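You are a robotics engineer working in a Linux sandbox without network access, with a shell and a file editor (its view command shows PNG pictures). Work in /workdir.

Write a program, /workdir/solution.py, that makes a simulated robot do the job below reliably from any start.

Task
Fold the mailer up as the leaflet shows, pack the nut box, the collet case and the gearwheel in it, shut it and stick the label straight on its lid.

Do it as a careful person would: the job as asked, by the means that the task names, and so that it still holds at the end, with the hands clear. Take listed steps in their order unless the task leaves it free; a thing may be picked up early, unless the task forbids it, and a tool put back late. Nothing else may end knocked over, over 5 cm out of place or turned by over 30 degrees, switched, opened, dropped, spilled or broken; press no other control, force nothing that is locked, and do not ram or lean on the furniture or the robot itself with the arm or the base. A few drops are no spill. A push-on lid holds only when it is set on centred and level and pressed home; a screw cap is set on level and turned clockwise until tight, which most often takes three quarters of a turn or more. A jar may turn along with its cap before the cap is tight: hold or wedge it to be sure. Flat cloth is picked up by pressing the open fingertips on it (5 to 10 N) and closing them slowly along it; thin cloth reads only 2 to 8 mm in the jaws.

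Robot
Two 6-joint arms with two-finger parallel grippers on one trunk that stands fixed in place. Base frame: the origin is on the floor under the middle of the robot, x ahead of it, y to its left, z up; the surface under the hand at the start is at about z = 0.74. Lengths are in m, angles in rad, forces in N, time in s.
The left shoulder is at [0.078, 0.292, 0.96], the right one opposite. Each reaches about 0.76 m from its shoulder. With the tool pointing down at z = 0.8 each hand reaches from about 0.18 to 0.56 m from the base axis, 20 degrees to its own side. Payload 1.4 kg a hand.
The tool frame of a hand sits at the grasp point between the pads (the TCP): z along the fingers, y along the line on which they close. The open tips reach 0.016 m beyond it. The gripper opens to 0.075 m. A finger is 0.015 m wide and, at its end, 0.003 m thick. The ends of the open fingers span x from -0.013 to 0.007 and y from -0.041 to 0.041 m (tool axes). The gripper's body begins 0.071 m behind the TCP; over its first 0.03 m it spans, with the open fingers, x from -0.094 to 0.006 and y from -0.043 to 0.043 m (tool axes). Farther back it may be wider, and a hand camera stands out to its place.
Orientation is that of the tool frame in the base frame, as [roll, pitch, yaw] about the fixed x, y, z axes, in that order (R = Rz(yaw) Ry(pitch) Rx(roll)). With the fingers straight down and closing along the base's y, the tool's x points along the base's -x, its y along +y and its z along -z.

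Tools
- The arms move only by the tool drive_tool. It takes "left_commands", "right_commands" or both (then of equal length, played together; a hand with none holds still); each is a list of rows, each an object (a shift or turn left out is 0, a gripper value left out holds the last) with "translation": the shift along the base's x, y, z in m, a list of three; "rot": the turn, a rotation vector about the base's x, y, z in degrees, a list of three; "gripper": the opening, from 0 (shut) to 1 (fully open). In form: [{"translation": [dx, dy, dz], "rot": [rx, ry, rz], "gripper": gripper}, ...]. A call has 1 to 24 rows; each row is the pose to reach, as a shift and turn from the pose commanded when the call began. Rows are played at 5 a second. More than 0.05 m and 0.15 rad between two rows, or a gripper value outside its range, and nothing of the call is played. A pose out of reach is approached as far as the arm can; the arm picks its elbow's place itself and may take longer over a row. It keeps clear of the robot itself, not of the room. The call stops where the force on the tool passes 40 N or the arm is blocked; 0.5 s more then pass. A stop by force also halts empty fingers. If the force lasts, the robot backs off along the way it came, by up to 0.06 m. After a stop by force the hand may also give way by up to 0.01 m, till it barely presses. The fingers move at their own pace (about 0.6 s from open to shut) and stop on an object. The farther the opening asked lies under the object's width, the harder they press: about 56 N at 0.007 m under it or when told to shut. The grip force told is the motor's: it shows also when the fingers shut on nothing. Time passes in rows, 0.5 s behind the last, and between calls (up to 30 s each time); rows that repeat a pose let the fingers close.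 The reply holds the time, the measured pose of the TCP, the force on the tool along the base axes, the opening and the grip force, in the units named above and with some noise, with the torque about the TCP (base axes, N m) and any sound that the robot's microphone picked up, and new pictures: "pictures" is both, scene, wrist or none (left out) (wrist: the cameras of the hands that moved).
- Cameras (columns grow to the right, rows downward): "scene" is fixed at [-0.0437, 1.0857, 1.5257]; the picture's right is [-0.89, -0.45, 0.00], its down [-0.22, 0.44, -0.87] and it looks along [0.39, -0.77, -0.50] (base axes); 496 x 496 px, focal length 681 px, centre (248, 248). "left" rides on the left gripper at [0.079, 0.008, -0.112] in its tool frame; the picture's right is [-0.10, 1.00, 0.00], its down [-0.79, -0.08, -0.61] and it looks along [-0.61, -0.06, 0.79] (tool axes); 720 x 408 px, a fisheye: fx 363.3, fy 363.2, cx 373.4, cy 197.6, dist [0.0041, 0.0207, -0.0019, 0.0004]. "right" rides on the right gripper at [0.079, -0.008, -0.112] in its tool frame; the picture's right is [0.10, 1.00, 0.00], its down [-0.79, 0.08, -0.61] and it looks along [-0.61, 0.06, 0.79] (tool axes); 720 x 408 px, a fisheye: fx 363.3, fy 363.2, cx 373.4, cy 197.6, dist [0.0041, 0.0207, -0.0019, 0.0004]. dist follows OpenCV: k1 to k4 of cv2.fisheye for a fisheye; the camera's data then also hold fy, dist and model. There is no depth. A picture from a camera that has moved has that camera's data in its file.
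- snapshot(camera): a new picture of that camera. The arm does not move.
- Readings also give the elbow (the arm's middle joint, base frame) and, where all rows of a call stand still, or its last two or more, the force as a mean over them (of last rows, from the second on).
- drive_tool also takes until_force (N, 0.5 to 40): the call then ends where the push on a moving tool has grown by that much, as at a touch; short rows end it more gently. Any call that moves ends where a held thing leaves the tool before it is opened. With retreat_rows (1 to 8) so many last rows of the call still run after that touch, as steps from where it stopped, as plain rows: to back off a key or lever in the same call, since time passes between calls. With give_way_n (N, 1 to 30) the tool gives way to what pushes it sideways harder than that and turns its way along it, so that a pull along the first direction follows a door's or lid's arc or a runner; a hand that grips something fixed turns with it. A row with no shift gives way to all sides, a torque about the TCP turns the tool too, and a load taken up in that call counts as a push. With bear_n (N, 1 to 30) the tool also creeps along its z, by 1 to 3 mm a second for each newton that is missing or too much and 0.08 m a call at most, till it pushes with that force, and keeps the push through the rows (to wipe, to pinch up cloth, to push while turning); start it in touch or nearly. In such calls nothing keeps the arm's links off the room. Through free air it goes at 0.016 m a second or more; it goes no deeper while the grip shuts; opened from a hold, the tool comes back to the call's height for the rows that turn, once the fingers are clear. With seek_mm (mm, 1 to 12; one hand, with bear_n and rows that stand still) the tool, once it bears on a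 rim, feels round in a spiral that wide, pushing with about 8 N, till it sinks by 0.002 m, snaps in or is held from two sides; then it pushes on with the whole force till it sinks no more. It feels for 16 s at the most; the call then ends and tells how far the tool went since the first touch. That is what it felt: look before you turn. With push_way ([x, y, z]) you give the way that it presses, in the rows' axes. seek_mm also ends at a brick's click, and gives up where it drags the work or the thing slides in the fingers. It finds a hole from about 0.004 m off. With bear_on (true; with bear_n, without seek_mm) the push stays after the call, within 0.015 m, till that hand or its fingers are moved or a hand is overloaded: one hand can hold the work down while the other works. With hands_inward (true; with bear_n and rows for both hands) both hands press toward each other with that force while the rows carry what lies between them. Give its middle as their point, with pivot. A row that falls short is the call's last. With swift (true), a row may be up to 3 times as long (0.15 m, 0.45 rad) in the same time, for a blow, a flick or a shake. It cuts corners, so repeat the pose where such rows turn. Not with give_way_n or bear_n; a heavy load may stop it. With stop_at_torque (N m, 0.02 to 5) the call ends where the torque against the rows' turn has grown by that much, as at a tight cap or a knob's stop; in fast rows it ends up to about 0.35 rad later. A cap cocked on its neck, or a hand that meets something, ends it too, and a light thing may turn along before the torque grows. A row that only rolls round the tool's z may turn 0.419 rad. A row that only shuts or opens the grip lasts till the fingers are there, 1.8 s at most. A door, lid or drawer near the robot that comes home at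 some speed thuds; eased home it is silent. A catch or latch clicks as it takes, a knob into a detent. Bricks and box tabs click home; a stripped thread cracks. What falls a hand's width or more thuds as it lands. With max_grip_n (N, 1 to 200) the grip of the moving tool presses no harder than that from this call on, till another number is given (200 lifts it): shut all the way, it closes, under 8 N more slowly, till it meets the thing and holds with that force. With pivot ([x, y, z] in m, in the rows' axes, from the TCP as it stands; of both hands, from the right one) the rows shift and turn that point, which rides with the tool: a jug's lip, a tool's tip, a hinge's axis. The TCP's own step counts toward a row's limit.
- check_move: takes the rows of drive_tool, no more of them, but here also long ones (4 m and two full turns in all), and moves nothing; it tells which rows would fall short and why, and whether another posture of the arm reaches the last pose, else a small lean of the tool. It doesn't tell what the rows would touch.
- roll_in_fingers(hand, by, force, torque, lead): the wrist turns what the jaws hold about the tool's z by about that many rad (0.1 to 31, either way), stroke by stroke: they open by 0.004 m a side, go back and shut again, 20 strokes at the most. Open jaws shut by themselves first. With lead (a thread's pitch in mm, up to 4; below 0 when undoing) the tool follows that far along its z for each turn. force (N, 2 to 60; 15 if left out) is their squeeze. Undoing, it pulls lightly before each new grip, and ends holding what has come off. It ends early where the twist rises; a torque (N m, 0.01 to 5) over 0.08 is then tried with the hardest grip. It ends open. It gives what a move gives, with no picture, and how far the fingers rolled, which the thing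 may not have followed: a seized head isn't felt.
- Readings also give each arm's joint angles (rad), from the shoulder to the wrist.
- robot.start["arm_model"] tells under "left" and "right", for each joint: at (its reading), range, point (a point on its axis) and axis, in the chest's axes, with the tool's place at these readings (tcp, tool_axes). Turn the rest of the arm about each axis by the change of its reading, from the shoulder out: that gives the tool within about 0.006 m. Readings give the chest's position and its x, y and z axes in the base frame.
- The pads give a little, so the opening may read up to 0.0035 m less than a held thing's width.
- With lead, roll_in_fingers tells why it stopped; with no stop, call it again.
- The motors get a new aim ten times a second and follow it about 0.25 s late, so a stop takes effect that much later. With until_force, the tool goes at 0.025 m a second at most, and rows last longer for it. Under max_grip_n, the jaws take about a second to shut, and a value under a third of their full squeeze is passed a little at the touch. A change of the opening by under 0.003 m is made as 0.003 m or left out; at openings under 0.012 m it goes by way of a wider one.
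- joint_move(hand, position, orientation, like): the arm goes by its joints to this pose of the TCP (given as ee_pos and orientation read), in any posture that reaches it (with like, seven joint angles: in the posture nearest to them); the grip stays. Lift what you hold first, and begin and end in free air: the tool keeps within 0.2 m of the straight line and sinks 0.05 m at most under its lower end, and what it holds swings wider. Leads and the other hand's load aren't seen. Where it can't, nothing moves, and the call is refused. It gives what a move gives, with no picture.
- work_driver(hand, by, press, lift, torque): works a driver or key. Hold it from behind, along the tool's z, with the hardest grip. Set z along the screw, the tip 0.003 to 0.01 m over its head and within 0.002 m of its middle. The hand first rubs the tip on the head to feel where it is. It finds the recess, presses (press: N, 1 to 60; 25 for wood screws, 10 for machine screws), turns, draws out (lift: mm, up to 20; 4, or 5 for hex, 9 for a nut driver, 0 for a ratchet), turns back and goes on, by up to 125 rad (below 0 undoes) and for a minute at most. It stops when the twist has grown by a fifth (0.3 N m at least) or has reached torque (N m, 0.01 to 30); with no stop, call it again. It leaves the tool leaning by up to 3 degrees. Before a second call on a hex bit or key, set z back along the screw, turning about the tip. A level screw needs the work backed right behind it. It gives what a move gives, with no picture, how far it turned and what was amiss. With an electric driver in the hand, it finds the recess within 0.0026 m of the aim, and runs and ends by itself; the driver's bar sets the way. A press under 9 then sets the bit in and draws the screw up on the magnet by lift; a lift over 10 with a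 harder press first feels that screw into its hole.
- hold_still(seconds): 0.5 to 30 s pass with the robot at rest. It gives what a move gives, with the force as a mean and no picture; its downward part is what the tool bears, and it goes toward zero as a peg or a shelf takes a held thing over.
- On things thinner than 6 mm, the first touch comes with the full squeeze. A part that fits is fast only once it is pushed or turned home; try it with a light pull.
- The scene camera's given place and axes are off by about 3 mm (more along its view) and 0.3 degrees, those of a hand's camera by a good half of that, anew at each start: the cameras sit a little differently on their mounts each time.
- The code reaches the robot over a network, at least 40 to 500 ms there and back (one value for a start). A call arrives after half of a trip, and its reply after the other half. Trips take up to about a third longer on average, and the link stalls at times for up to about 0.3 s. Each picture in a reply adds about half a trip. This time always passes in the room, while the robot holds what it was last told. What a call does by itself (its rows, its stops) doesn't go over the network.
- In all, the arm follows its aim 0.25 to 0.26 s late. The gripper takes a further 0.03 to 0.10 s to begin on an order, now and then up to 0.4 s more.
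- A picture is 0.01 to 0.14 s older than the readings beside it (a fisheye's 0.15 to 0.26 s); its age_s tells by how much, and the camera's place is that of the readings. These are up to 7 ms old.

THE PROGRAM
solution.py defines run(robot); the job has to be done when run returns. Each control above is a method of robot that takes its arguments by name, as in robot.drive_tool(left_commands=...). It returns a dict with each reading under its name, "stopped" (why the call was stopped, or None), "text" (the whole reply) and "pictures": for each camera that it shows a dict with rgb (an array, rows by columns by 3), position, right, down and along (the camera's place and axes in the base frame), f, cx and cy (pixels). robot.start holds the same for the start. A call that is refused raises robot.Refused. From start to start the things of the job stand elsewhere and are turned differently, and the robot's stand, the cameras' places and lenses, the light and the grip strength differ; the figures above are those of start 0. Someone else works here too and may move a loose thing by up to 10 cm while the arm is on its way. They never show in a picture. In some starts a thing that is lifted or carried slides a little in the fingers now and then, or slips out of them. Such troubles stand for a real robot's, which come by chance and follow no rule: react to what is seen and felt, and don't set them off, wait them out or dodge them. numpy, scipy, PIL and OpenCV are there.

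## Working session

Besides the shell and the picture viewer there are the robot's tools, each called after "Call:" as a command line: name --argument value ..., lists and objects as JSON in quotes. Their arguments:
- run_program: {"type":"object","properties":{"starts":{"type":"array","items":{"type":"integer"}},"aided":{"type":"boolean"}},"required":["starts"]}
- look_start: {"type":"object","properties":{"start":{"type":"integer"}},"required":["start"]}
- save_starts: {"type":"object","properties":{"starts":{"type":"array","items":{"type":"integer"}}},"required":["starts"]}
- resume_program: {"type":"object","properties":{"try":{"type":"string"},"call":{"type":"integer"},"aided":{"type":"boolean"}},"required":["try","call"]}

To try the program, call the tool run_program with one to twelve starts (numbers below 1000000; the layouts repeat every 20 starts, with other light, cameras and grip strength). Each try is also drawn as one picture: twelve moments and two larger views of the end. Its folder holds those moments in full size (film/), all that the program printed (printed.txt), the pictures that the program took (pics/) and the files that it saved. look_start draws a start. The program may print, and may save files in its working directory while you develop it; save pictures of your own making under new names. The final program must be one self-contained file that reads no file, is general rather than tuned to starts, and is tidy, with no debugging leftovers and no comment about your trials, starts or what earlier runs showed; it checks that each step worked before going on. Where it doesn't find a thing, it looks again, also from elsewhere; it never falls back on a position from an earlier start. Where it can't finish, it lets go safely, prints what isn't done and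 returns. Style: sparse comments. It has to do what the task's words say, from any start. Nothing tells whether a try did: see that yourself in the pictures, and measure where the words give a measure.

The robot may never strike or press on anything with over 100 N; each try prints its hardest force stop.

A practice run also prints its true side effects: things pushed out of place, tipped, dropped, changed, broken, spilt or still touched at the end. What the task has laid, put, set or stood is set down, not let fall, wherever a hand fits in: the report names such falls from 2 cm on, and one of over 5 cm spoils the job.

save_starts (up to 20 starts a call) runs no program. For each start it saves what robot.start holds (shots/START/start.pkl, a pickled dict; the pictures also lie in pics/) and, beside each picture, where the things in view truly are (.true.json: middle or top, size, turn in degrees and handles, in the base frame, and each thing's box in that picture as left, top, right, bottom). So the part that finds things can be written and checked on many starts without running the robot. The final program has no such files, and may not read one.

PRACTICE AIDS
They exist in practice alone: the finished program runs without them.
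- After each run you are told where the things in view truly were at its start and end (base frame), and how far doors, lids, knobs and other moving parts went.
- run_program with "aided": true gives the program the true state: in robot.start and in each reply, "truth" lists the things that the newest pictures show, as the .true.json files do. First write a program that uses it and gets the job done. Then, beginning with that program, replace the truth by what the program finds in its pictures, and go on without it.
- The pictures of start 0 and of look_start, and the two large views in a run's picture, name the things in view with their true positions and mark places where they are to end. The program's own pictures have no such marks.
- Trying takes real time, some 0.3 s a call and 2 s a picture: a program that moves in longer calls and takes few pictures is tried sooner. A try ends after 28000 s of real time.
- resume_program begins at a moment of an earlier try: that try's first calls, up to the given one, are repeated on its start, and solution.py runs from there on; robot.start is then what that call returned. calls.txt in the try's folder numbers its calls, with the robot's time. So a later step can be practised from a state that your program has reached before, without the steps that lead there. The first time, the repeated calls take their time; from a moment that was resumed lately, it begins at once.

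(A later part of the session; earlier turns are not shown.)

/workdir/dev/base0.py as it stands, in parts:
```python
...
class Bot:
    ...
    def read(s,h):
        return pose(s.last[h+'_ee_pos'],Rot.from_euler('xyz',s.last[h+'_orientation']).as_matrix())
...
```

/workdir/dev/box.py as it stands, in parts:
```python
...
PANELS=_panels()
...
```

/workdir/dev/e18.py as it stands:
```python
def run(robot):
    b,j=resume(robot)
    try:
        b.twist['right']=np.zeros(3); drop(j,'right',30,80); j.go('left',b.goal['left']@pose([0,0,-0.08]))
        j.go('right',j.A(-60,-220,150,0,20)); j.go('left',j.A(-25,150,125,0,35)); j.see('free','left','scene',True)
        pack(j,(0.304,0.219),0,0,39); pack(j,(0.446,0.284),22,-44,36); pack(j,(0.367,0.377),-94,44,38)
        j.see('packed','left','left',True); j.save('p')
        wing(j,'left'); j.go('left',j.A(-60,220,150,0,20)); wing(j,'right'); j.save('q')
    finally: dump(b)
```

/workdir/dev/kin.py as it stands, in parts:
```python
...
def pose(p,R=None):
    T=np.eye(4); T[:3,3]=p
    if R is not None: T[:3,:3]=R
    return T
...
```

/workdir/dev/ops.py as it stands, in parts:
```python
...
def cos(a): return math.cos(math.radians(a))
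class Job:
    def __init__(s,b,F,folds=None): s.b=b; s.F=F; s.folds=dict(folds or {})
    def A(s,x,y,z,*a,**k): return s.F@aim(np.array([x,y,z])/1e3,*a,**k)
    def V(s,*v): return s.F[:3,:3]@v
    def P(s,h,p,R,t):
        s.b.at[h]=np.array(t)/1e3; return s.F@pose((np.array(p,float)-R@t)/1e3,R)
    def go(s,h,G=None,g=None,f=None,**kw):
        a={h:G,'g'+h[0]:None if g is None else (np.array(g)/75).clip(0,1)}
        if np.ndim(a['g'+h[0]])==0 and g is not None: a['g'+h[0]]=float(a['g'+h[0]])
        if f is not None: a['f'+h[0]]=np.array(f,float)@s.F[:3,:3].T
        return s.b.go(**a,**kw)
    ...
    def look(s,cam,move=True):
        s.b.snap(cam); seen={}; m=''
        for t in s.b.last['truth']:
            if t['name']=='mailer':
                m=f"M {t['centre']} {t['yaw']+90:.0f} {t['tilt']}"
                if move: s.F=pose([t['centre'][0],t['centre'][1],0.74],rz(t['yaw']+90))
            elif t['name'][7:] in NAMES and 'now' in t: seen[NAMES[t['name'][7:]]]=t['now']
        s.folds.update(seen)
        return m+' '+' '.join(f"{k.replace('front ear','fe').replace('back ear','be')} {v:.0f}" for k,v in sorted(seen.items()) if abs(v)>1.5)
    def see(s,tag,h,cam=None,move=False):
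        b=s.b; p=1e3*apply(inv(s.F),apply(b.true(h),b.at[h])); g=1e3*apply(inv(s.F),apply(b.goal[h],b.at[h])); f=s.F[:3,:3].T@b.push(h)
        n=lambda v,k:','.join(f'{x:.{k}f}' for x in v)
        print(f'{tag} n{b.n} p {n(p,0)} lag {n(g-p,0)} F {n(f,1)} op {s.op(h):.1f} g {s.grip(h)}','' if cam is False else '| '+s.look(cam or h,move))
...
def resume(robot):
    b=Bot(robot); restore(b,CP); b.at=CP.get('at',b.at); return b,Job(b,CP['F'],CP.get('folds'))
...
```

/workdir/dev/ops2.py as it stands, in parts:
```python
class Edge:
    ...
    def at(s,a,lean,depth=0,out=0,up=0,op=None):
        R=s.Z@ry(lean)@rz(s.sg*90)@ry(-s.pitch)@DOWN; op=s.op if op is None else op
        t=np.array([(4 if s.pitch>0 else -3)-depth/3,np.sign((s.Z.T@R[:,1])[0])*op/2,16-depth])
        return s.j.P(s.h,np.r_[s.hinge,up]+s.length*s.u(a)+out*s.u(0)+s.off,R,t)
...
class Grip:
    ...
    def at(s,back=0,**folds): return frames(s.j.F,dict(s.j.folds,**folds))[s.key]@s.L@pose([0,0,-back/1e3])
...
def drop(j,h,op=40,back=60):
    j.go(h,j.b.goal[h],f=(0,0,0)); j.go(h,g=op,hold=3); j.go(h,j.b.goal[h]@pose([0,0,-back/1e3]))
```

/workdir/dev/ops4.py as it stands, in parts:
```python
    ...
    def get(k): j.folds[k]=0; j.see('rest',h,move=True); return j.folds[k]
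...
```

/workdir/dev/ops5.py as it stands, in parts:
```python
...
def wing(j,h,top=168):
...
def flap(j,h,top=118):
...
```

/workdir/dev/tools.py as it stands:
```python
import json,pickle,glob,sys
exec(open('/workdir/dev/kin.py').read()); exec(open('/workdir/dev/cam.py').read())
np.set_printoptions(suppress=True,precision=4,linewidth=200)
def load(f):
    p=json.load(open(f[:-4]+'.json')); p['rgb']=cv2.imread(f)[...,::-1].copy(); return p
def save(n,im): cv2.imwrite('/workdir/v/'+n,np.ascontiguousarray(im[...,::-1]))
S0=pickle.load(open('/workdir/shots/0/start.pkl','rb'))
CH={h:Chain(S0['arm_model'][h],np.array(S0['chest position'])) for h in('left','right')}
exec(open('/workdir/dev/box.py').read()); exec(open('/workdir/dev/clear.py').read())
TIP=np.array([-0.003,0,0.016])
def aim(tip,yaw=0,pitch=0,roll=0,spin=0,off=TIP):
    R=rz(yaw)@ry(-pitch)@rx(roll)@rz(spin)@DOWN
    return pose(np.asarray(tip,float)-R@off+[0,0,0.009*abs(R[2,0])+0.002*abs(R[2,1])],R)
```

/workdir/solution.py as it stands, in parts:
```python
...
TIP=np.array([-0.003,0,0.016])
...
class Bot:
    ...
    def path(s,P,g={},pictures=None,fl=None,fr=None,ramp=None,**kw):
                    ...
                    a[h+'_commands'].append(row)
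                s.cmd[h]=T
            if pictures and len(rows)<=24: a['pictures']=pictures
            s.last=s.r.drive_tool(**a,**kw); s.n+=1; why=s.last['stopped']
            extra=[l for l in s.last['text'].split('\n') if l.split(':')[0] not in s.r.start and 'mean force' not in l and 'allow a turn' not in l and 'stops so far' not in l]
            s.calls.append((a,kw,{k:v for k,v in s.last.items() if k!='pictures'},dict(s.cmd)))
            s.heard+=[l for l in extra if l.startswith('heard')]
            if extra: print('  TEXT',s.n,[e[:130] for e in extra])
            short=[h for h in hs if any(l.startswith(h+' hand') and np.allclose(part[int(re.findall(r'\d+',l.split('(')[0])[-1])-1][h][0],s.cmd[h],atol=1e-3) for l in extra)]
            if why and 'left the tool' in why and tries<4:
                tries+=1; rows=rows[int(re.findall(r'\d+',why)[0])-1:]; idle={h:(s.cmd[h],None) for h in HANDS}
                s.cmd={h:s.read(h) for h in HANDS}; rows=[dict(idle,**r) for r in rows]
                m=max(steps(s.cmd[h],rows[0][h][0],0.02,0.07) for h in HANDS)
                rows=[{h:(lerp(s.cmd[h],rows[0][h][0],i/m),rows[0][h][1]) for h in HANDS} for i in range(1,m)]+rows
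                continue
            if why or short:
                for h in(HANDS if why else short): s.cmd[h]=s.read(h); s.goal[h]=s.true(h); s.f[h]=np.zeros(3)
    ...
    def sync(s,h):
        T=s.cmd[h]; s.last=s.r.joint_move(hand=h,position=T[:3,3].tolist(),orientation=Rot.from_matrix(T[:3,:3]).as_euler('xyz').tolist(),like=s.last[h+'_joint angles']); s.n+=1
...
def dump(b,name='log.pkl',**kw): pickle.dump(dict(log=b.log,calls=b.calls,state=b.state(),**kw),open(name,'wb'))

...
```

Call:
resume_program --try "080_start9" --call 393 --aided true

```text
start 9: the program crashed; ended at 675 s after 25 calls; force stops 0; side effects: none; picture: runs/081_start9/film.png
truly, at the start (base frame, m): mailer middle [0.38, -0.086, 0.741], turned -84.0 degrees; nut box middle [0.446, 0.284, 0.748], turned 22.0 degrees; mailer inside top [0.384, -0.085, 0.743], turned -84.0 degrees; collet case middle [0.367, 0.377, 0.748], turned -94.0 degrees; gearwheel middle [0.304, 0.219, 0.748], turned -131.0 degrees; label middle [0.56, -0.28, 0.806], turned -90.0 degrees; mailer left inner wall middle [0.36, 0.1, 0.741], turned to -0.0 degrees (shut 90.0, open 0.0); mailer front wall middle [0.296, -0.095, 0.741], turned to 0.0 degrees (shut 90.0, open 0.0); mailer left wall top middle [0.364, 0.065, 0.741], turned to -0.0 degrees (shut 90.0, open 0.0); mailer left front ear middle [0.287, 0.007, 0.741], turned to -0.0 degrees (shut 90.0, open 0.0); mailer left outer wall middle [0.367, 0.03, 0.741], turned to -0.0 degrees (shut 90.0, open 0.0); mailer right front ear middle [0.308, -0.197, 0.741], turned to -0.0 degrees (shut 90.0, open 0.0); mailer left back ear middle [0.451, 0.025, 0.741], turned to 0.0 degrees (shut 90.0, open 0.0); mailer right outer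 wall middle [0.392, -0.201, 0.741], turned to -0.0 degrees (shut 90.0, open 0.0); mailer back wall middle [0.463, -0.077, 0.741], turned to -0.0 degrees (shut 90.0, open 0.0); leaflet middle [0.634, 0.293, 0.873], turned -91.0 degrees
truly, at the end (base frame, m): mailer middle [0.376, -0.062, 0.741], turned -87.0 degrees; nut box middle [0.446, 0.284, 0.748], turned 22.0 degrees; mailer inside top [0.38, -0.062, 0.743], turned -87.0 degrees; collet case middle [0.367, 0.377, 0.748], turned -94.0 degrees; gearwheel middle [0.304, 0.219, 0.748], turned -131.0 degrees; label middle [0.56, -0.28, 0.806], turned -90.0 degrees; mailer left lid wing middle [0.425, 0.036, 0.856], turned to -0.5 degrees (shut 90.0, open 0.0); mailer left wall top middle [0.372, 0.018, 0.807], turned to 89.1 degrees (shut 90.0, open 0.0); mailer tuck flap middle [0.432, -0.059, 0.935], turned to 0.6 degrees (shut 90.0, open 0.0); mailer left outer wall middle [0.371, 0.021, 0.774], turned to 89.6 degrees (shut 90.0, open 0.0); mailer right lid wing middle [0.429, -0.154, 0.856], turned to 15.3 degrees (shut 90.0, open 0.0); mailer left inner wall middle [0.372, 0.014, 0.775], turned to 90.2 degrees (shut 90.0, open 0.0); mailer right wall top middle [0.38, -0.142, 0.807], turned to 82.0 degrees (shut 90.0, open 0.0); mailer lid middle [0.43, -0.059, 0.856], turned to -0.9 degrees (shut 90.0, open 0.0); mailer right outer wall middle [0.381, -0.146, 0.774], turned to 89.6 degrees (shut 90.0, open 0.0); mailer right inner wall middle [0.38, -0.139, 0.776], turned to 97.3 degrees (shut 90.0, open 0.0)
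truly, parts that move: mailer left inner wall turns from 90 (shut) to 0 (open) degrees: -0 at the start, -0 to 154.6 on the way, 90.2 at the end; mailer front wall turns from 90 (shut) to 0 (open) degrees: 0 at the start, 0 to 144.6 on the way, 89.2 at the end; mailer left wall top turns from 90 (shut) to 0 (open) degrees: -0 at the start, -1.6 to 90.6 on the way, 89.1 at the end; mailer left front ear turns from 90 (shut) to 0 (open) degrees: -0 at the start, -22.6 to 136.2 on the way, 89.4 at the end; mailer left outer wall turns from 90 (shut) to 0 (open) degrees: -0 at the start, -0 to 90.4 on the way, 89.6 at the end; mailer right front ear turns from 90 (shut) to 0 (open) degrees: -0 at the start, -22.6 to 136 on the way, 89.4 at the end; mailer left back ear turns from 90 (shut) to 0 (open) degrees: 0 at the start, -11.1 to 144.4 on the way, 89.4 at the end; mailer right outer wall turns from 90 (shut) to 0 (open) degrees: -0 at the start, -0.7 to 90.5 on the way, 89.6 at the end
robot's body; short by 0.01 m and 0"]
got n403 p -63,285,68 lag 6,-1,-55 F 88.8,-12.3,-156.4 op 0.0 g 24.3 
in n405 p -6,-0,81 lag 5,0,-59 F 14.5,-7.1,-24.5 op 0.0 g 24.2 | M [0.376, -0.062, 0.741] 3 0 back 89 front 89 feL 89 feR 89 innerL 90 innerR 97 outerR 90 topL 89 topR 82
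out n408 p -29,150,185 lag 4,-0,-55 F 21.6,-6.8,-33.6 op 10.0 g 0.1 | M [0.376, -0.062, 0.741] 3 0 beL 89 feL 89 innerL 90 outerL 90 topL 89 topR 82 wingR 15
[('nut box', array([ 88., 342.,   8.]), 0), ('collet case', array([ 14., 439.,   8.]), 0), ('gearwheel', array([-57., 284.,   8.]), 0)]
got n412 p 82,342,69 lag 6,-0,-57 F 34.3,6.1,-54.5 op 0.0 g 37.9 
in n414 p -6,-43,83 lag 5,-1,-61 F 15.8,-13.3,-26.8 op 0.0 g 37.4 | M [0.376, -0.062, 0.741] 3 0 back 89 beR 89 front 89 feR 89 innerR 97 outerR 90 topL 89 topR 82 wingR 15
out n417 p -29,150,187 lag 4,-0,-57 F 22.1,-7.0,-34.5 op 10.0 g 0.1 | M [0.376, -0.062, 0.741] 3 0 beL 89 feL 89 innerL 90 outerL 90 topL 89 topR 82 wingR 15
[('nut box', array([ 88., 342.,   8.]), 0), ('collet case', array([ 14., 439.,   8.]), 0), ('gearwheel', array([-57., 284.,   8.]), 0)]
Traceback (most recent call last):
  File "solution.py", line 739, in run
    pack(j,(0.304,0.219),0,0,39); pack(j,(0.446,0.284),22,-44,36); pack(j,(0.367,0.377),-94,44,38)
                                                                   ~~~~^^^^^^^^^^^^^^^^^^^^^^^^^^^
  File "solution.py", line 705, in pack
    j.go(h,[pose([0,0,0.1])@P(40),P(40)],62,f=(0,0,0),hold=1,max_grip_n=20); j.go(h,P(7),hold=2,step=0.01); j.go(h,g=0,hold=6); j.see('got',h,False)
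    ~~~~^^^^^^^^^^^^^^^^^^^^^^^^^^^^^^^^^^^^^^^^^^^^^^^^^^^^^^^^^^^^^^^^^^^
  File "solution.py", line 296, in go
    return s.b.go(**a,**kw)
           ~~~~~~^^^^^^^^^^
  File "solution.py", line 188, in go
    return s.path(P,g,**kw)
           ~~~~~~^^^^^^^^^^
  File "solution.py", line 196, in path
    T[h],q[h]=s.tocmd(h,P[h][k],q[h],s.f[h]); s.goal[h]=P[h][k]
              ~~~~~~~^^^^^^^^^^^^^^^^^^^^^^^
  File "solution.py", line 173, in tocmd
    if e>8e-3: raise RuntimeError(f'unreachable {h} {G[:3,3]} {e:.3f} {q}')
               ^^^^^^^^^^^^^^^^^^^^^^^^^^^^^^^^^^^^^^^^^^^^^^^^^^^^^^^^^^^^
RuntimeError: unreachable left [0.3678 0.3886 0.8965] 0.023 [-0.4418  0.4196  1.6846  1.3677  1.0471 -2.0595]
```

```bash
cd /workdir/dev; ./pr 260 | head -12
```

```text
/workdir/runs/081_start9/
free n399 p -80,150,184 lag 3,-0,8 F -0.8,1.6,5.4 op 30.3 g 0.0 | M [0.376, -0.062, 0.741] 3 0 beL 89 front 89 feL 89 innerL 90 outerL 90 topL 89 topR 82 wingR 15
 TEXT 401 ["left hand out of reach, approached as far as the arm can: row 8 (row 8: the arm would meet the robot's body; short by 0.005 m and "]
 TEXT 402 ["left hand out of reach, approached as far as the arm can: row 1 (row 1: the arm would meet the robot's body; short by 0.01 m and 0"]
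got n403 p -63,285,68 lag 6,-1,-55 F 88.8,-12.3,-156.4 
in n405 p -6,-0,81 lag 5,0,-59 F 14.5,-7.1,-24.5 | M [0.376, -0.062, 0.741] 3 0 back 89 front 89 feL 89 feR 89 innerL 90 innerR 97 outerR 90 topL 89 topR 82
out n408 p -29,150,185 lag 4,-0,-55 F 21.6,-6.8,-33.6 op 10.0 g 0.1 | M [0.376, -0.062, 0.741] 3 0 beL 89 feL 89 innerL 90 outerL 90 topL 89 topR 82 wingR 15
[('nut box', array([88., 342., 8.]), 0), ('collet case', array([14., 439., 8.]), 0), ('gearwheel', array([-57., 284., 8.]), 0)]
got n412 p 82,342,69 lag 6,-0,-57 F 34.3,6.1,-54.5 
in n414 p -6,-43,83 lag 5,-1,-61 F 15.8,-13.3,-26.8 | M [0.376, -0.062, 0.741] 3 0 back 89 beR 89 front 89 feR 89 innerR 97 outerR 90 topL 89 topR 82 wingR 15
out n417 p -29,150,187 lag 4,-0,-57 F 22.1,-7.0,-34.5 op 10.0 g 0.1 | M [0.376, -0.062, 0.741] 3 0 beL 89 feL 89 innerL 90 outerL 90 topL 89 topR 82 wingR 15
[('nut box', array([88., 342., 8.]), 0), ('collet case', array([14., 439., 8.]), 0), ('gearwheel', array([-57., 284., 8.]), 0)]
```

```bash
cd /workdir/dev; python3 -c "
exec(open('tools.py').read())
d=pickle.load(open('../runs/081_start9/log.pkl','rb'))
for a,kw,r,cmd in d['calls'][4:9]:
    c=a.get('left_commands'); print(len(c),np.round(c[-1]['translation'],3),np.round(r['left_ee_pos'],3),np.round(cmd['left'][:3,3],3),r['stopped'],[l for l in r['text'].split('\n') if 'reach' in l]); print('   ',[round(x['translation'][2],3) for x in c])
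"
```

```text
Traceback (most recent call last):
  File "<string>", line 5, in <module>
    c=a.get('left_commands'); print(len(c),np.round(c[-1]['translation'],3),np.round(r['left_ee_pos'],3),np.round(cmd['left'][:3,3],3),r['stopped'],[l for l in r['text'].split('\n') if 'reach' in l]); print('   ',[round(x['translation'][2],3) for x in c])
                                    ~~~^^^
TypeError: object of type 'NoneType' has no len()
```

```bash
cd /workdir/dev; python3 -c "
exec(open('tools.py').read())
d=pickle.load(open('../runs/081_start9/log.pkl','rb'))
for a,kw,r,cmd in d['calls'][4:9]:
    c=a.get('left_commands')
    if not c: continue
    print(len(c),np.round(c[-1]['translation'],3),np.round(r['left_ee_pos'],3),np.round(cmd['left'][:3,3],3),r['stopped'],[l for l in r['text'].split('\n') if 'reach' in l]); print('   ',[round(x['translation'][2],3) for x in c])
"
```

```text
3 [-0.008  0.069  0.053] [0.33  0.083 0.874] [0.334 0.083 0.884] None []
    [0.018, 0.035, 0.053]
10 [-0.035  0.135 -0.085] [0.295 0.219 0.824] [0.299 0.218 0.799] None ["left hand out of reach, approached as far as the arm can: row 8 (row 8: the arm would meet the robot's body; short by 0.005 m and 0.0 rad)"]
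    [0.003, 0.007, 0.01, 0.014, 0.017, -0.008, -0.034, -0.06, -0.085, -0.085]
6 [ 0.    -0.    -0.034] [0.294 0.219 0.824] [0.299 0.218 0.764] None ["left hand out of reach, approached as far as the arm can: row 1 (row 1: the arm would meet the robot's body; short by 0.01 m and 0.0 rad)"]
    [-0.009, -0.017, -0.026, -0.034, -0.034, -0.034]
7 [0. 0. 0.] [0.293 0.219 0.822] [0.299 0.218 0.764] None []
    [0.0, 0.0, 0.0, 0.0, 0.0, 0.0, 0.0]
```

```bash
cd /workdir/dev; python3 - <<'E'
s=open('base1.py').read()
a=s.index("            short=[h for h in hs"); b=s.index("\n",a)
s=s[:a]+"            short=[h for h in hs if any(l.startswith(h+' hand') for l in extra)]"+s[b:]
open('base1.py','w').write(s)
E
sed -i 's/pack(j,(0.304,0.219),0,0,39)/pack(j,(0.304,0.219),-70,0,39)/; s/(0.367,0.377),-94/(0.367,0.377),86/' e18.py; ./mk ../runs/080_start9/cp_o.pkl e18.py
```

```text
(no output)
```

Call:
resume_program --try "080_start9" --call 393 --aided true

```text
start 9: the program crashed; ended at 721 s after 51 calls; force stops 0; side effects: none; picture: runs/082_start9/film.png
truly, at the start (base frame, m): mailer middle [0.38, -0.086, 0.741], turned -84.0 degrees; nut box middle [0.446, 0.284, 0.748], turned 22.0 degrees; mailer inside top [0.384, -0.085, 0.743], turned -84.0 degrees; collet case middle [0.367, 0.377, 0.748], turned -94.0 degrees; gearwheel middle [0.304, 0.219, 0.748], turned -131.0 degrees; label middle [0.56, -0.28, 0.806], turned -90.0 degrees; mailer left inner wall middle [0.36, 0.1, 0.741], turned to -0.0 degrees (shut 90.0, open 0.0); mailer front wall middle [0.296, -0.095, 0.741], turned to 0.0 degrees (shut 90.0, open 0.0); mailer left wall top middle [0.364, 0.065, 0.741], turned to -0.0 degrees (shut 90.0, open 0.0); mailer left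 front ear middle [0.287, 0.007, 0.741], turned to -0.0 degrees (shut 90.0, open 0.0); mailer left outer wall middle [0.367, 0.03, 0.741], turned to -0.0 degrees (shut 90.0, open 0.0); mailer right front ear middle [0.308, -0.197, 0.741], turned to -0.0 degrees (shut 90.0, open 0.0); mailer left back ear middle [0.451, 0.025, 0.741], turned to 0.0 degrees (shut 90.0, open 0.0); mailer right outer wall middle [0.392, -0.201, 0.741], turned to -0.0 degrees (shut 90.0, open 0.0); mailer back wall middle [0.463, -0.077, 0.741], turned to -0.0 degrees (shut 90.0, open 0.0); leaflet middle [0.634, 0.293, 0.873], turned -91.0 degrees
truly, at the end (base frame, m): mailer middle [0.345, -0.087, 0.741], turned -58.0 degrees; nut box middle [0.36, -0.127, 0.751], turned 25.0 degrees; mailer inside top [0.348, -0.085, 0.743], turned -58.0 degrees; collet case middle [0.317, -0.05, 0.751], turned -145.0 degrees; gearwheel middle [0.343, -0.09, 0.751], turned -33.0 degrees; label middle [0.56, -0.28, 0.806], turned -90.0 degrees; mailer left lid wing middle [0.334, 0.019, 0.856], turned to 1.5 degrees (shut 90.0, open 0.0); mailer right wall top middle [0.387, -0.155, 0.807], turned to 81.9 degrees (shut 90.0, open 0.0); mailer right front ear middle [0.362, -0.171, 0.773], turned to 89.5 degrees (shut 90.0, open 0.0); mailer left wall top middle [0.302, -0.019, 0.807], turned to 88.9 degrees (shut 90.0, open 0.0); mailer right lid wing middle [0.43, -0.146, 0.856], turned to 15.5 degrees (shut 90.0, open 0.0); mailer right outer wall middle [0.389, -0.158, 0.774], turned to 89.6 degrees (shut 90.0, open 0.0); mailer right inner wall middle [0.385, -0.152, 0.776], turned to 97.4 degrees (shut 90.0, open 0.0); mailer left outer wall middle [0.3, -0.016, 0.774], turned to 89.6 degrees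 (shut 90.0, open 0.0); mailer left inner wall middle [0.304, -0.022, 0.775], turned to 90.5 degrees (shut 90.0, open 0.0); mailer front wall middle [0.301, -0.115, 0.774], turned to 89.4 degrees (shut 90.0, open 0.0)
truly, parts that move: mailer left inner wall turns from 90 (shut) to 0 (open) degrees: -0 at the start, -0 to 90.5 on the way, 90.5 at the end; mailer front wall turns from 90 (shut) to 0 (open) degrees: 0 at the start, 0 to 89.4 on the way, 89.4 at the end; mailer left wall top turns from 90 (shut) to 0 (open) degrees: -0 at the start, -0 to 89.2 on the way, 88.9 at the end; mailer left front ear turns from 90 (shut) to 0 (open) degrees: -0 at the start, -0 to 89.4 on the way, 89.4 at the end; mailer left outer wall turns from 90 (shut) to 0 (open) degrees: -0 at the start, -0 to 89.7 on the way, 89.6 at the end; mailer right front ear turns from 90 (shut) to 0 (open) degrees: -0 at the start, -0 to 89.9 on the way, 89.5 at the end; mailer left back ear turns from 90 (shut) to 0 (open) degrees: 0 at the start, 0 to 0 on the way, 0 at the end; mailer right outer wall turns from 90 (shut) to 0 (open) degrees: -0 at the start, -0 to 90.3 on the way, 89.6 at the end
4,0.2,1.9 op 0.0 g 3.9 | M [0.375, -0.063, 0.741] 4 0 back 89 front 89 feR 89 innerR 97 outerL 90 outerR 90 topL 89 topR 82 wingR 15
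 45 n431 p 27,107,111 lag 3,-1,8 F -1.3,0.6,3.5 op 0.0 g 3.4 | M [0.367, -0.062, 0.741] 10 0 back 91 front 89 feR 90 lid 4 outerL 90 outerR 90 topL 89 topR 82 wingL 8 wingR 15
 90 n433 p 10,76,117 lag -0,3,1 F -1.1,0.7,2.2 op 0.0 g 3.5 | M [0.355, -0.074, 0.742] 21 0 back 91 front 89 feR 90 innerR 97 lid 5 outerL 90 topL 89 topR 82 wingL 4 wingR 15
 135 n435 p 25,47,124 lag -8,1,-6 F -0.3,-1.0,-0.2 op 0.0 g 3.4 | M [0.351, -0.082, 0.741] 25 0 back 91 front 89 feR 90 innerR 97 lid 9 outerL 90 topL 89 topR 82 wingL 5 wingR 15
 168 n437 p 41,38,120 lag -6,-3,-2 F 0.2,-0.8,0.1 op 0.0 g 3.2 | M [0.349, -0.091, 0.741] 26 0 back 91 front 89 feR 90 innerR 97 lid 8 outerL 90 topL 89 topR 82 wingR 16
held n439 p 41,38,120 lag -6,-3,-2 F 0.2,-0.8,0.2 op 0.0 g 3.6 | M [0.349, -0.092, 0.741] 26 0 back 91 beR 90 front 89 innerR 97 lid 8 outerL 90 topL 89 topR 82 wingR 16
rest n442 p -20,159,138 lag 5,-2,10 F -2.2,2.7,5.6 op 0.0 g 3.1 | M [0.345, -0.087, 0.741] 32 0 back 91 feR 90 innerR 97 outerL 90 outerR 90 topL 89 topR 82 wingR 16
Traceback (most recent call last):
  File "solution.py", line 741, in run
    wing(j,'left'); j.go('left',j.A(-60,220,150,0,20)); wing(j,'right'); j.save('q')
                                                        ~~~~^^^^^^^^^^^
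  File "solution.py", line 714, in wing
    G=W(w0,12)[0]; j.go(h,[pose(j.V(0,sg*0.06,0.03))@G,G],0,f=(0,0,0),hold=1,max_grip_n=20); j.see('by',h)
                   ~~~~^^^^^^^^^^^^^^^^^^^^^^^^^^^^^^^^^^^^^^^^^^^^^^^^^^^^^^^^^^^^^^^^^^^^
  File "solution.py", line 296, in go
    return s.b.go(**a,**kw)
           ~~~~~~^^^^^^^^^^
  File "solution.py", line 188, in go
    return s.path(P,g,**kw)
           ~~~~~~^^^^^^^^^^
  File "solution.py", line 196, in path
    T[h],q[h]=s.tocmd(h,P[h][k],q[h],s.f[h]); s.goal[h]=P[h][k]
              ~~~~~~~^^^^^^^^^^^^^^^^^^^^^^^
  File "solution.py", line 173, in tocmd
    if e>8e-3: raise RuntimeError(f'unreachable {h} {G[:3,3]} {e:.3f} {q}')
               ^^^^^^^^^^^^^^^^^^^^^^^^^^^^^^^^^^^^^^^^^^^^^^^^^^^^^^^^^^^^
RuntimeError: unreachable right [ 0.4919 -0.2181  0.8985] 0.040 [ 0.0195  0.9328  0.8514  1.5359  0.8954 -2.045 ]
```

```bash
cd /workdir/dev; ./pr 150 | head -16; ls ../runs/082_start9/pics | tr '\n' ' '
```

```text
/workdir/runs/082_start9/
free n399 p -79,149,184 lag 2,1,8 F -1.2,1.7,5.6 op 30.3 g 0.1 | M [0.376, -0.062, 0.741] 4 0 back 89 front 89 feL 89 feR 89 outerL 90 topL 89 topR 82
got n403 p -59,287,4 lag 6,-2,8 F -3.0,3.6,13.2 op 38.2 g 17.0 
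in n405 p -5,-1,19 lag 4,1,3 F 0.4,0.5,0.9 op 38.2 g 16.9 | M [0.376, -0.063, 0.741] 4 0 back 89 front 89 feR 89 innerL 90 innerR 97 outerL 90 outerR 
out n408 p -30,151,120 lag 5,-1,10 F -2.0,1.1,5.4 op 47.3 g 0.1 | M [0.376, -0.063, 0.741] 4 0 back 89 front 89 feR 89 innerL 90 outerL 90 outerR 90 t
[('nut box', array([94., 341., 8.]), 0), ('collet case', array([22., 440., 8.]), 0)]
got n412 p 89,342,5 lag 5,-1,7 F -1.7,-0.2,4.4 op 35.5 g 17.4 
in n414 p -5,-44,19 lag 4,0,4 F 0.3,0.7,1.1 op 35.4 g 17.7 | M [0.376, -0.063, 0.741] 3 0 back 89 front 89 feL 89 feR 89 innerL 90 innerR 97 outerL 90
out n417 p -31,151,121 lag 6,-1,9 F -1.3,0.8,4.2 op 44.4 g 0.2 | M [0.376, -0.063, 0.741] 3 0 back 89 front 89 feL 89 feR 89 innerL 90 outerL 90 topL 
[('nut box', array([-2., -44., 11.]), 0), ('collet case', array([14., 440., 8.]), 0)]
got n421 p 9,441,6 lag 5,-1,6 F -1.2,-1.4,5.9 op 37.6 g 19.4 
in n423 p -7,43,18 lag 6,1,5 F 0.9,0.4,1.1 op 37.6 g 19.3 | M [0.375, -0.063, 0.741] 4 0 back 89 front 89 feR 89 innerL 90 innerR 97 outerL 90 outerR 
out n426 p -30,151,121 lag 5,-1,9 F -1.2,0.6,3.9 op 46.6 g 0.0 | M [0.375, -0.063, 0.741] 4 0 back 89 front 89 feR 89 innerL 90 innerR 97 outerL 90 ou
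[('nut box', array([-3., -44., 11.]), 0)]
packed n427 p -27,152,121 lag 5,-1,9 F -1.2,0.7,3.9 op 46.6 g 0.0 | M [0.375, -0.063, 0.741] 4 0 back 89 front 89 feL 89 feR 89 outerL 90 topL 89 topR
CHECKPOINT p 428
441_left.json 441_left.png 448_scene.json 448_scene.png 454_left.json 454_left.png 457_scene.json 457_scene.png 463_left.json 463_left.png 466_scene.json 466_scene.png 472_left.json 472_left.png 475_scene.json 475_scene.png 476_left.json 476_left.png 478_left.json 478_left.png 480_scene.json 480_scene.png 482_scene.json 482_scene.png 484_scene.json 484_scene.png 486_scene.json 486_scene.png 488_left.json 488_left.png 491_left.json 491_left.png 
```

```bash
cd /workdir/dev; cat >> ops5.py <<'E'
def steady(j,h):
    sg=SIDE[h]; G=lambda z,d=0:j.A(-30,sg*79.8,z,0,48)@pose([0,0,-d/1e3]); j.b.at[h]=TIP
    j.go(h,[G(110,20),G(70,20)],40,f=(0,0,0),hold=1,max_grip_n=22); j.b.sync(h); j.go(h,G(48),hold=2); j.see('at',h,False); j.go(h,g=0,hold=5)
    j.go(h,G(48),f=(0,0,-10),hold=3); j.see('steady',h,move=True)
def unsteady(j,h):
    drop(j,h,40,40); j.go(h,j.A(-60,SIDE[h]*200,150,0,25))
E
cat > e18.py <<'E'
def run(robot):
    b,j=resume(robot)
    try:
        b.sync('left'); steady(j,'right'); wing(j,'left'); unsteady(j,'right'); steady(j,'left'); wing(j,'right'); j.save('q')
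        flap(j,'right'); j.save('r')
    finally: dump(b)
E
./mk ../runs/082_start9/cp_p.pkl e18.py; sed -n '425,430p' ../runs/082_start9/calls.txt | cut -c1-120
```

```text
425 692.9 s drive_tool
426 695.7 s drive_tool
427 695.7 s snapshot
428 695.8 s snapshot
429 699.6 s drive_tool
430 699.7 s snapshot
```

Call:
resume_program --try "082_start9" --call 428 --aided true

```text
start 9: the program ran to its end; ended at 781 s after 63 calls; force stops 0; side effects: none; picture: runs/083_start9/film.png
truly, at the start (base frame, m): mailer middle [0.38, -0.086, 0.741], turned -84.0 degrees; nut box middle [0.446, 0.284, 0.748], turned 22.0 degrees; mailer inside top [0.384, -0.085, 0.743], turned -84.0 degrees; collet case middle [0.367, 0.377, 0.748], turned -94.0 degrees; gearwheel middle [0.304, 0.219, 0.748], turned -131.0 degrees; label middle [0.56, -0.28, 0.806], turned -90.0 degrees; mailer left inner wall middle [0.36, 0.1, 0.741], turned to -0.0 degrees (shut 90.0, open 0.0); mailer front wall middle [0.296, -0.095, 0.741], turned to 0.0 degrees (shut 90.0, open 0.0); mailer left wall top middle [0.364, 0.065, 0.741], turned to -0.0 degrees (shut 90.0, open 0.0); mailer left front ear middle [0.287, 0.007, 0.741], turned to -0.0 degrees (shut 90.0, open 0.0); mailer left outer wall middle [0.367, 0.03, 0.741], turned to -0.0 degrees (shut 90.0, open 0.0); mailer right front ear middle [0.308, -0.197, 0.741], turned to -0.0 degrees (shut 90.0, open 0.0); mailer left back ear middle [0.451, 0.025, 0.741], turned to 0.0 degrees (shut 90.0, open 0.0); mailer right outer wall middle [0.392, -0.201, 0.741], turned to -0.0 degrees (shut 90.0, open 0.0); mailer back wall middle [0.463, -0.077, 0.741], turned to -0.0 degrees (shut 90.0, open 0.0); leaflet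 middle [0.634, 0.293, 0.873], turned -91.0 degrees
truly, at the end (base frame, m): mailer middle [0.333, -0.051, 0.741], turned -78.0 degrees; nut box middle [0.338, -0.095, 0.751], turned 9.0 degrees; mailer inside top [0.337, -0.05, 0.743], turned -78.0 degrees; collet case middle [0.323, -0.008, 0.751], turned -164.0 degrees; gearwheel middle [0.33, -0.046, 0.751], turned -51.0 degrees; label middle [0.56, -0.28, 0.806], turned -90.0 degrees; mailer tuck flap middle [0.378, -0.041, 0.935], turned to 1.4 degrees (shut 90.0, open 0.0); mailer left wall top middle [0.317, 0.028, 0.807], turned to 88.9 degrees (shut 90.0, open 0.0); mailer front wall middle [0.283, -0.062, 0.774], turned to 89.4 degrees (shut 90.0, open 0.0); mailer left front ear middle [0.288, 0.021, 0.773], turned to 89.4 degrees (shut 90.0, open 0.0); mailer lid middle [0.381, -0.041, 0.856], turned to 0.5 degrees (shut 90.0, open 0.0); mailer left inner wall middle [0.318, 0.024, 0.775], turned to 90.4 degrees (shut 90.0, open 0.0); mailer left outer wall middle [0.316, 0.031, 0.774], turned to 89.6 degrees (shut 90.0, open 0.0); mailer left lid wing middle [0.361, 0.053, 0.856], turned to 1.4 degrees (shut 90.0, open 0.0); mailer right wall top middle [0.35, -0.129, 0.807], turned to 81.9 degrees (shut 90.0, open 0.0); mailer back wall middle [0.383, -0.04, 0.774], turned to 91.1 degrees (shut 90.0, open 0.0)
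truly, parts that move: mailer left inner wall turns from 90 (shut) to 0 (open) degrees: -0 at the start, -0 to 90.4 on the way, 90.4 at the end; mailer front wall turns from 90 (shut) to 0 (open) degrees: 0 at the start, 0 to 89.4 on the way, 89.4 at the end; mailer left wall top turns from 90 (shut) to 0 (open) degrees: -0 at the start, -0 to 89.2 on the way, 88.9 at the end; mailer left front ear turns from 90 (shut) to 0 (open) degrees: -0 at the start, -0 to 89.4 on the way, 89.4 at the end; mailer left outer wall turns from 90 (shut) to 0 (open) degrees: -0 at the start, -0 to 89.7 on the way, 89.6 at the end; mailer right front ear turns from 90 (shut) to 0 (open) degrees: -0 at the start, -0 to 89.9 on the way, 89.5 at the end; mailer left back ear turns from 90 (shut) to 0 (open) degrees: 0 at the start, 0 to 89.5 on the way, 89.5 at the end; mailer right outer wall turns from 90 (shut) to 0 (open) degrees: -0 at the start, -0 to 90.3 on the way, 89.6 at the end
0 outerR 90 topL 89 topR 82 wingR 41
 168 n469 p 46,-40,130 lag -11,6,-12 F 2.3,2.5,-2.6 op 0.0 g 0.0 | M [0.334, -0.051, 0.741] 12 0 front 89 feL 89 innerL 90 lid 3 outerL 90 topL 89 topR 82 wingR 35
held n471 p 46,-40,130 lag -11,6,-12 F 2.3,2.5,-2.6 op 0.0 g 0.1 | M [0.334, -0.051, 0.741] 12 0 front 89 feL 89 innerL 90 lid 3 outerL 90 topL 89 topR 82 wingR 35
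rest n474 p -16,-157,149 lag 0,-0,-1 F 0.5,0.1,-0.7 op 0.0 g 0.1 | M [0.333, -0.051, 0.741] 12 0 front 89 feL 89 innerL 90 outerL 90 topL 89 topR 82 wingR 22
CHECKPOINT q 475
by n476 p 42,-20,233 lag 1,0,-3 F 0.4,0.4,-1.1 op 0.0 g 0.0 | M [0.333, -0.051, 0.741] 12 0 back 91 front 89 feL 89 innerL 90 outerL 90 topL 89 topR 82
on n478 p 41,-21,223 lag 2,1,2 F 0.2,0.2,-1.7 op 0.0 g 0.0 | M [0.333, -0.051, 0.741] 12 0 back 91 front 89 feL 89 innerL 90 outerL 90 topL 89 topR 82
  TEXT 480 ['right hand out of reach, approached as far as the arm can: row 7 (row 7: the arm would meet the other arm; short by 0.004 m and 0.']
 30 n480 p 24,-21,219 lag 0,0,0 F 0.0,0.0,0.0 op 0.0 g 0.1 | M [0.333, -0.051, 0.741] 12 0 back 91 front 89 feL 89 innerL 90 outerL 90 topL 89 topR 82
  TEXT 482 ['right hand out of reach, approached as far as the arm can: row 1 (row 1: the arm would meet the other arm; short by 0.008 m and 0.']
 60 n482 p 24,-21,219 lag 0,0,0 F 0.0,0.0,0.0 op 0.0 g 0.1 | M [0.333, -0.051, 0.741] 12 0 back 91 front 89 feL 89 innerL 90 outerL 90 topL 89 topR 82
  TEXT 484 ['right hand out of reach, approached as far as the arm can: row 1 (row 1: the arm would meet the other arm; short by 0.007 m and 0.']
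 90 n484 p 24,-21,219 lag 0,0,0 F 0.0,0.0,0.0 op 0.0 g 0.1 | M [0.333, -0.051, 0.741] 12 0 back 91 front 89 feL 89 innerL 90 outerL 90 topL 89 topR 82
  TEXT 486 ['right hand out of reach, approached as far as the arm can: row 1 (row 1: the arm would meet the other arm; short by 0.007 m and 0.']
 118 n486 p 24,-21,219 lag 0,0,0 F 0.0,0.0,0.0 op 0.0 g 0.1 | M [0.333, -0.051, 0.741] 12 0 back 91 front 89 feL 89 innerL 90 outerL 90 topL 89 topR 82
held n488 p 23,-21,219 lag 0,0,0 F 0.0,-0.0,0.0 op 0.0 g 0.0 | M [0.333, -0.051, 0.741] 12 0 back 91 front 89 feL 89 innerL 90 outerL 90 topL 89 topR 82
  TEXT 490 ['right hand out of reach, approached as far as the arm can: row 1 (row 1: the arm would meet the other arm; short by 0.018 m and 0.']
rest n490 p 23,-21,219 lag 0,0,0 F 0.0,0.0,0.0 op 0.0 g 0.1 | M [0.333, -0.051, 0.741] 12 0 back 91 front 89 feL 89 innerL 90 outerL 90 topL 89 topR 82
CHECKPOINT r 491
```

```bash
cd /workdir/dev; ./pr 250 | head -22 | sed -E 's/ (front|feL|feR|beL|beR|innerL|innerR|outerL|outerR|topL|topR) [0-9]+//g'
```

```text
/workdir/runs/083_start9/
 TEXT 430 ["right hand out of reach, approached as far as the arm can: row 7 (row 7: the arm would meet the robot's body; short by 0.016 m and"]
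 TEXT 432 ["right hand out of reach, approached as far as the arm can: row 1 (row 1: the arm would meet the robot's body; short by 0.025 m and"]
at n432 p -50,-83,103 lag 0,0,0 F 0.0,0.0,0.0 op 39.8 g 0.1 
 TEXT 434 ["right hand out of reach, approached as far as the arm can: row 1 (row 1: the arm would meet the robot's body; short by 0.033 m and"]
steady n434 p -49,-83,102 lag 0,0,0 F 0.0,0.0,0.0 | M [0.376, -0.063, 0.741] 3 0 wingR 15
by n436 p 76,113,119 lag 1,-1,-1 F 0.4,-0.5,-0.7 | M [0.376, -0.063, 0.741] 3 0 wingR 15
 45 n438 p 32,107,119 lag -1,-1,0 F -0.6,-0.6,0.1 | M [0.37, -0.063, 0.741] 7 0 wingL 8 wingR 15
 90 n440 p 19,76,125 lag -6,3,-6 F -0.8,-0.6,-0.3 | M [0.36, -0.066, 0.741] 15 0 lid 8 wingL 7 wingR 15
 135 n442 p 36,45,137 lag -15,3,-18 F 0.9,-2.7,-2.7 | M [0.357, -0.071, 0.741] 17 0 lid 10 wingL 2 wingR 16
 168 n444 p 55,32,141 lag -17,2,-22 F 1.7,-2.2,-3.3 | M [0.36, -0.088, 0.741] 16 0 lid 5 wingR 16
held n446 p 56,32,141 lag -17,2,-23 F 1.7,-2.2,-3.3 | M [0.36, -0.088, 0.741] 16 0 lid 5 wingR 16
rest n449 p -11,156,149 lag -1,1,-1 F -0.3,0.3,0.3 | M [0.362, -0.084, 0.741] 20 0 back 91 wingR 16
 TEXT 455 ["left hand out of reach, approached as far as the arm can: row 16 (row 16: the arm would meet the robot's body; short by 0.019 m an"]
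 TEXT 457 ["left hand out of reach, approached as far as the arm can: row 1 (row 1: the arm would meet the robot's body; short by 0.026 m and "]
at n457 p -43,79,111 lag 0,0,0 F 0.0,0.0,0.0 op 39.9 g 0.1 
 TEXT 459 ["left hand out of reach, approached as far as the arm can: row 1 (row 1: the arm would meet the robot's body; short by 0.035 m and "]
steady n459 p -43,79,110 lag 0,0,0 F 0.0,0.0,0.0 | M [0.362, -0.084, 0.741] 20 0 back 91 wingR 16
by n461 p 57,-117,118 lag 0,1,0 F 0.1,0.2,-0.0 | M [0.362, -0.084, 0.741] 20 0 wingR 16
 45 n463 p 25,-107,118 lag 1,0,0 F -0.4,0.7,-0.0 | M [0.359, -0.084, 0.741] 18 0 wingR 32
 90 n465 p 11,-80,119 lag -2,1,-2 F 0.1,1.6,-0.8 | M [0.343, -0.069, 0.742] 14 0 wingR 33
 135 n467 p 25,-50,125 lag -8,2,-7 F 0.6,1.7,-1.0 | M [0.336, -0.057, 0.741] 12 0 lid 3 wingR 41
```

```bash
cd /workdir/dev; cat >> ops5.py <<'E'
def steady(j,h):
    sg=SIDE[h]; G=lambda z,d=0:j.A(-51.5,sg*45,z,-sg*90,48)@pose([0,0,-d/1e3]); j.b.at[h]=TIP
    j.go(h,[G(110,30),G(70,10)],40,f=(0,0,0),hold=1,max_grip_n=22); j.b.sync(h); j.go(h,G(50),hold=2); j.see('at',h,False); j.go(h,g=0,hold=5)
    j.go(h,G(50),f=(0,0,-8),hold=3); j.see('steady',h,move=True)
def unsteady(j,h):
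    drop(j,h,40,50); j.go(h,j.A(-60,SIDE[h]*200,150,-SIDE[h]*45,25))
E
python3 - <<'E'
s=open('ops.py').read()
s=s.replace("for k,v in sorted(seen.items()) if abs(v)>1.5)","for k,v in sorted(seen.items()) if abs(v)>1.5 and (k not in s.quiet or abs(v-89)>9))").replace("class Job:\n","class Job:\n    quiet=()\n")
open('ops.py','w').write(s)
E
cat > e18.py <<'E'
Job.quiet=[k for k in PANELS if k not in('lid','flap','wingL','wingR')]
def run(robot):
    b,j=resume(robot)
    try:
        b.sync('left'); steady(j,'right'); wing(j,'left'); j.go('left',j.A(-60,200,150,-45,25)); unsteady(j,'right'); steady(j,'left'); wing(j,'right'); unsteady(j,'left'); j.save('q')
        flap(j,'right'); j.save('r')
    finally: dump(b)
E
./mk ../runs/082_start9/cp_p.pkl e18.py
```

```text
(no output)
```

Call:
resume_program --try "082_start9" --call 428 --aided true

```text
start 9: the program ran to its end; ended at 796 s after 68 calls; force stops 0; side effects: none; picture: runs/084_start9/film.png
truly, at the start (base frame, m): mailer middle [0.38, -0.086, 0.741], turned -84.0 degrees; nut box middle [0.446, 0.284, 0.748], turned 22.0 degrees; mailer inside top [0.384, -0.085, 0.743], turned -84.0 degrees; collet case middle [0.367, 0.377, 0.748], turned -94.0 degrees; gearwheel middle [0.304, 0.219, 0.748], turned -131.0 degrees; label middle [0.56, -0.28, 0.806], turned -90.0 degrees; mailer left inner wall middle [0.36, 0.1, 0.741], turned to -0.0 degrees (shut 90.0, open 0.0); mailer front wall middle [0.296, -0.095, 0.741], turned to 0.0 degrees (shut 90.0, open 0.0); mailer left wall top middle [0.364, 0.065, 0.741], turned to -0.0 degrees (shut 90.0, open 0.0); mailer left front ear middle [0.287, 0.007, 0.741], turned to -0.0 degrees (shut 90.0, open 0.0); mailer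 left outer wall middle [0.367, 0.03, 0.741], turned to -0.0 degrees (shut 90.0, open 0.0); mailer right front ear middle [0.308, -0.197, 0.741], turned to -0.0 degrees (shut 90.0, open 0.0); mailer left back ear middle [0.451, 0.025, 0.741], turned to 0.0 degrees (shut 90.0, open 0.0); mailer right outer wall middle [0.392, -0.201, 0.741], turned to -0.0 degrees (shut 90.0, open 0.0); mailer back wall middle [0.463, -0.077, 0.741], turned to -0.0 degrees (shut 90.0, open 0.0); leaflet middle [0.634, 0.293, 0.873], turned -91.0 degrees
truly, at the end (base frame, m): mailer middle [0.376, -0.063, 0.741], turned -86.0 degrees; nut box middle [0.377, -0.107, 0.751], turned -2.0 degrees; mailer inside top [0.38, -0.063, 0.743], turned -86.0 degrees; collet case middle [0.373, -0.021, 0.751], turned -172.0 degrees; gearwheel middle [0.378, -0.06, 0.751], turned -60.0 degrees; label middle [0.56, -0.28, 0.806], turned -90.0 degrees; mailer tuck flap middle [0.427, -0.06, 0.935], turned to -0.3 degrees (shut 90.0, open 0.0); mailer right lid wing middle [0.409, -0.132, 0.856], turned to 92.3 degrees (shut 90.0, open 0.0); mailer lid middle [0.427, -0.06, 0.856], turned to 0.6 degrees (shut 90.0, open 0.0); mailer left lid wing middle [0.406, 0.029, 0.856], turned to 40.2 degrees (shut 90.0, open 0.0); mailer right wall top middle [0.382, -0.143, 0.807], turned to 81.9 degrees (shut 90.0, open 0.0); mailer left wall top middle [0.371, 0.017, 0.807], turned to 88.8 degrees (shut 90.0, open 0.0); mailer front wall middle [0.325, -0.067, 0.774], turned to 90.0 degrees (shut 90.0, open 0.0); mailer left outer wall middle [0.371, 0.02, 0.774], turned to 89.6 degrees (shut 90.0, open 0.0); mailer right inner wall middle [0.382, -0.139, 0.776], turned to 97.4 degrees (shut 90.0, open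 0.0); mailer left inner wall middle [0.371, 0.013, 0.775], turned to 90.5 degrees (shut 90.0, open 0.0)
truly, parts that move: mailer left inner wall turns from 90 (shut) to 0 (open) degrees: -0 at the start, -0 to 90.5 on the way, 90.5 at the end; mailer front wall turns from 90 (shut) to 0 (open) degrees: 0 at the start, 0 to 90.9 on the way, 90 at the end; mailer left wall top turns from 90 (shut) to 0 (open) degrees: -0 at the start, -0 to 89 on the way, 88.8 at the end; mailer left front ear turns from 90 (shut) to 0 (open) degrees: -0 at the start, -0 to 89.5 on the way, 89.4 at the end; mailer left outer wall turns from 90 (shut) to 0 (open) degrees: -0 at the start, -0 to 89.6 on the way, 89.6 at the end; mailer right front ear turns from 90 (shut) to 0 (open) degrees: -0 at the start, -0 to 89.5 on the way, 89.5 at the end; mailer left back ear turns from 90 (shut) to 0 (open) degrees: 0 at the start, 0 to 89.4 on the way, 89.4 at the end; mailer right outer wall turns from 90 (shut) to 0 (open) degrees: -0 at the start, -0 to 89.6 on the way, 89.6 at the end
0 op 0.0 g 17.4 | M [0.376, -0.063, 0.743] 4 1 lid 10 wingL 33 wingR 15
 135 n442 p 39,68,123 lag -22,-20,-5 F 0.3,-6.4,-3.1 op 0.0 g 17.0 | M [0.379, -0.065, 0.744] 1 2 lid 10 wingL 59 wingR 15
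 168 n444 p 61,59,128 lag -26,-25,-10 F 1.1,-6.8,-3.9 op 0.0 g 17.3 | M [0.383, -0.068, 0.745] -1 3 lid 2 wingL 72 wingR 15
held n446 p 61,59,128 lag -26,-24,-10 F 1.0,-6.7,-3.7 op 0.0 g 17.3 | M [0.383, -0.069, 0.745] -1 3 lid 2 wingL 72 wingR 15
rest n449 p -14,156,148 lag -1,1,-0 F -0.6,0.5,0.8 op 0.0 g 16.9 | M [0.374, -0.064, 0.741] 4 0 wingL 40 wingR 15
at n458 p -50,45,59 lag -1,-0,-2 F 0.1,-1.2,-1.3 op 39.9 g 0.1 
steady n460 p -53,47,55 lag 1,-2,1 F 0.2,-0.7,-8.4 op 2.7 g 21.3 | M [0.376, -0.063, 0.742] 4 0 wingL 40 wingR 15
by n462 p 60,-116,122 lag -2,-1,-3 F 0.1,0.5,-1.0 op 0.0 g 0.1 | M [0.376, -0.063, 0.742] 4 0 wingL 40 wingR 15
 45 n464 p 28,-107,117 lag -1,1,2 F -0.8,-0.0,0.5 op 0.0 g 0.0 | M [0.376, -0.063, 0.742] 4 0 lid 4 wingL 40 wingR 35
 90 n466 p 13,-82,117 lag -3,3,1 F -0.6,1.5,0.6 op 0.0 g 0.0 | M [0.376, -0.063, 0.742] 4 0 lid 3 wingL 40 wingR 82
 135 n468 p 19,-49,118 lag -1,1,-0 F 1.0,1.1,0.0 op 0.0 g 0.0 | M [0.376, -0.063, 0.741] 4 0 lid -2 wingL 40 wingR 128
 168 n470 p 41,-37,121 lag -3,3,-2 F 2.0,1.4,-1.1 op 0.0 g 0.1 | M [0.376, -0.063, 0.741] 4 0 lid -4 wingL 40 wingR 157
held n472 p 41,-37,121 lag -3,3,-2 F 1.9,1.3,-1.0 op 0.0 g 0.2 | M [0.376, -0.063, 0.741] 4 0 lid -4 wingR 158
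rest n475 p -12,-157,147 lag 1,-0,2 F -0.2,-0.5,1.2 op 0.0 g 0.0 | M [0.376, -0.063, 0.741] 4 0 wingL 40 wingR 92
CHECKPOINT q 480
by n481 p 60,-19,231 lag -1,-1,-0 F -0.1,0.0,0.1 op 0.0 g 0.1 | M [0.376, -0.063, 0.741] 4 0 wingL 40 wingR 92
on n483 p 58,-20,223 lag 0,-0,2 F -0.1,0.0,-1.5 op 0.0 g 0.1 | M [0.376, -0.063, 0.741] 4 0 wingL 40 wingR 92
 30 n485 p 15,-18,220 lag -9,-2,-7 F 0.2,0.3,-4.0 op 0.0 g 0.0 | M [0.376, -0.063, 0.741] 4 0 flap 4 lid 10 wingL 40 wingR 92
 60 n487 p 9,-16,218 lag -23,-4,-29 F 2.0,2.7,-9.4 op 0.0 g 0.2 | M [0.376, -0.063, 0.741] 4 0 flap 8 lid 11 wingL 40 wingR 92
 90 n489 p -10,-25,157 lag -6,5,2 F -1.0,0.3,0.5 op 0.0 g 0.1 | M [0.376, -0.063, 0.741] 4 0 wingL 40 wingR 92
 118 n491 p -3,-22,134 lag -3,2,-0 F 0.5,0.5,-1.0 op 0.0 g 0.0 | M [0.376, -0.063, 0.741] 4 0 wingL 40 wingR 92
held n493 p -3,-22,134 lag -3,2,-0 F 0.6,0.5,-1.0 op 0.0 g 0.2 | M [0.376, -0.063, 0.741] 4 0 wingL 40 wingR 92
rest n495 p -18,-20,210 lag 1,0,3 F -0.7,-0.3,1.4 op 0.0 g 0.1 | M [0.376, -0.063, 0.741] 4 0 wingL 40 wingR 92
CHECKPOINT r 496
```

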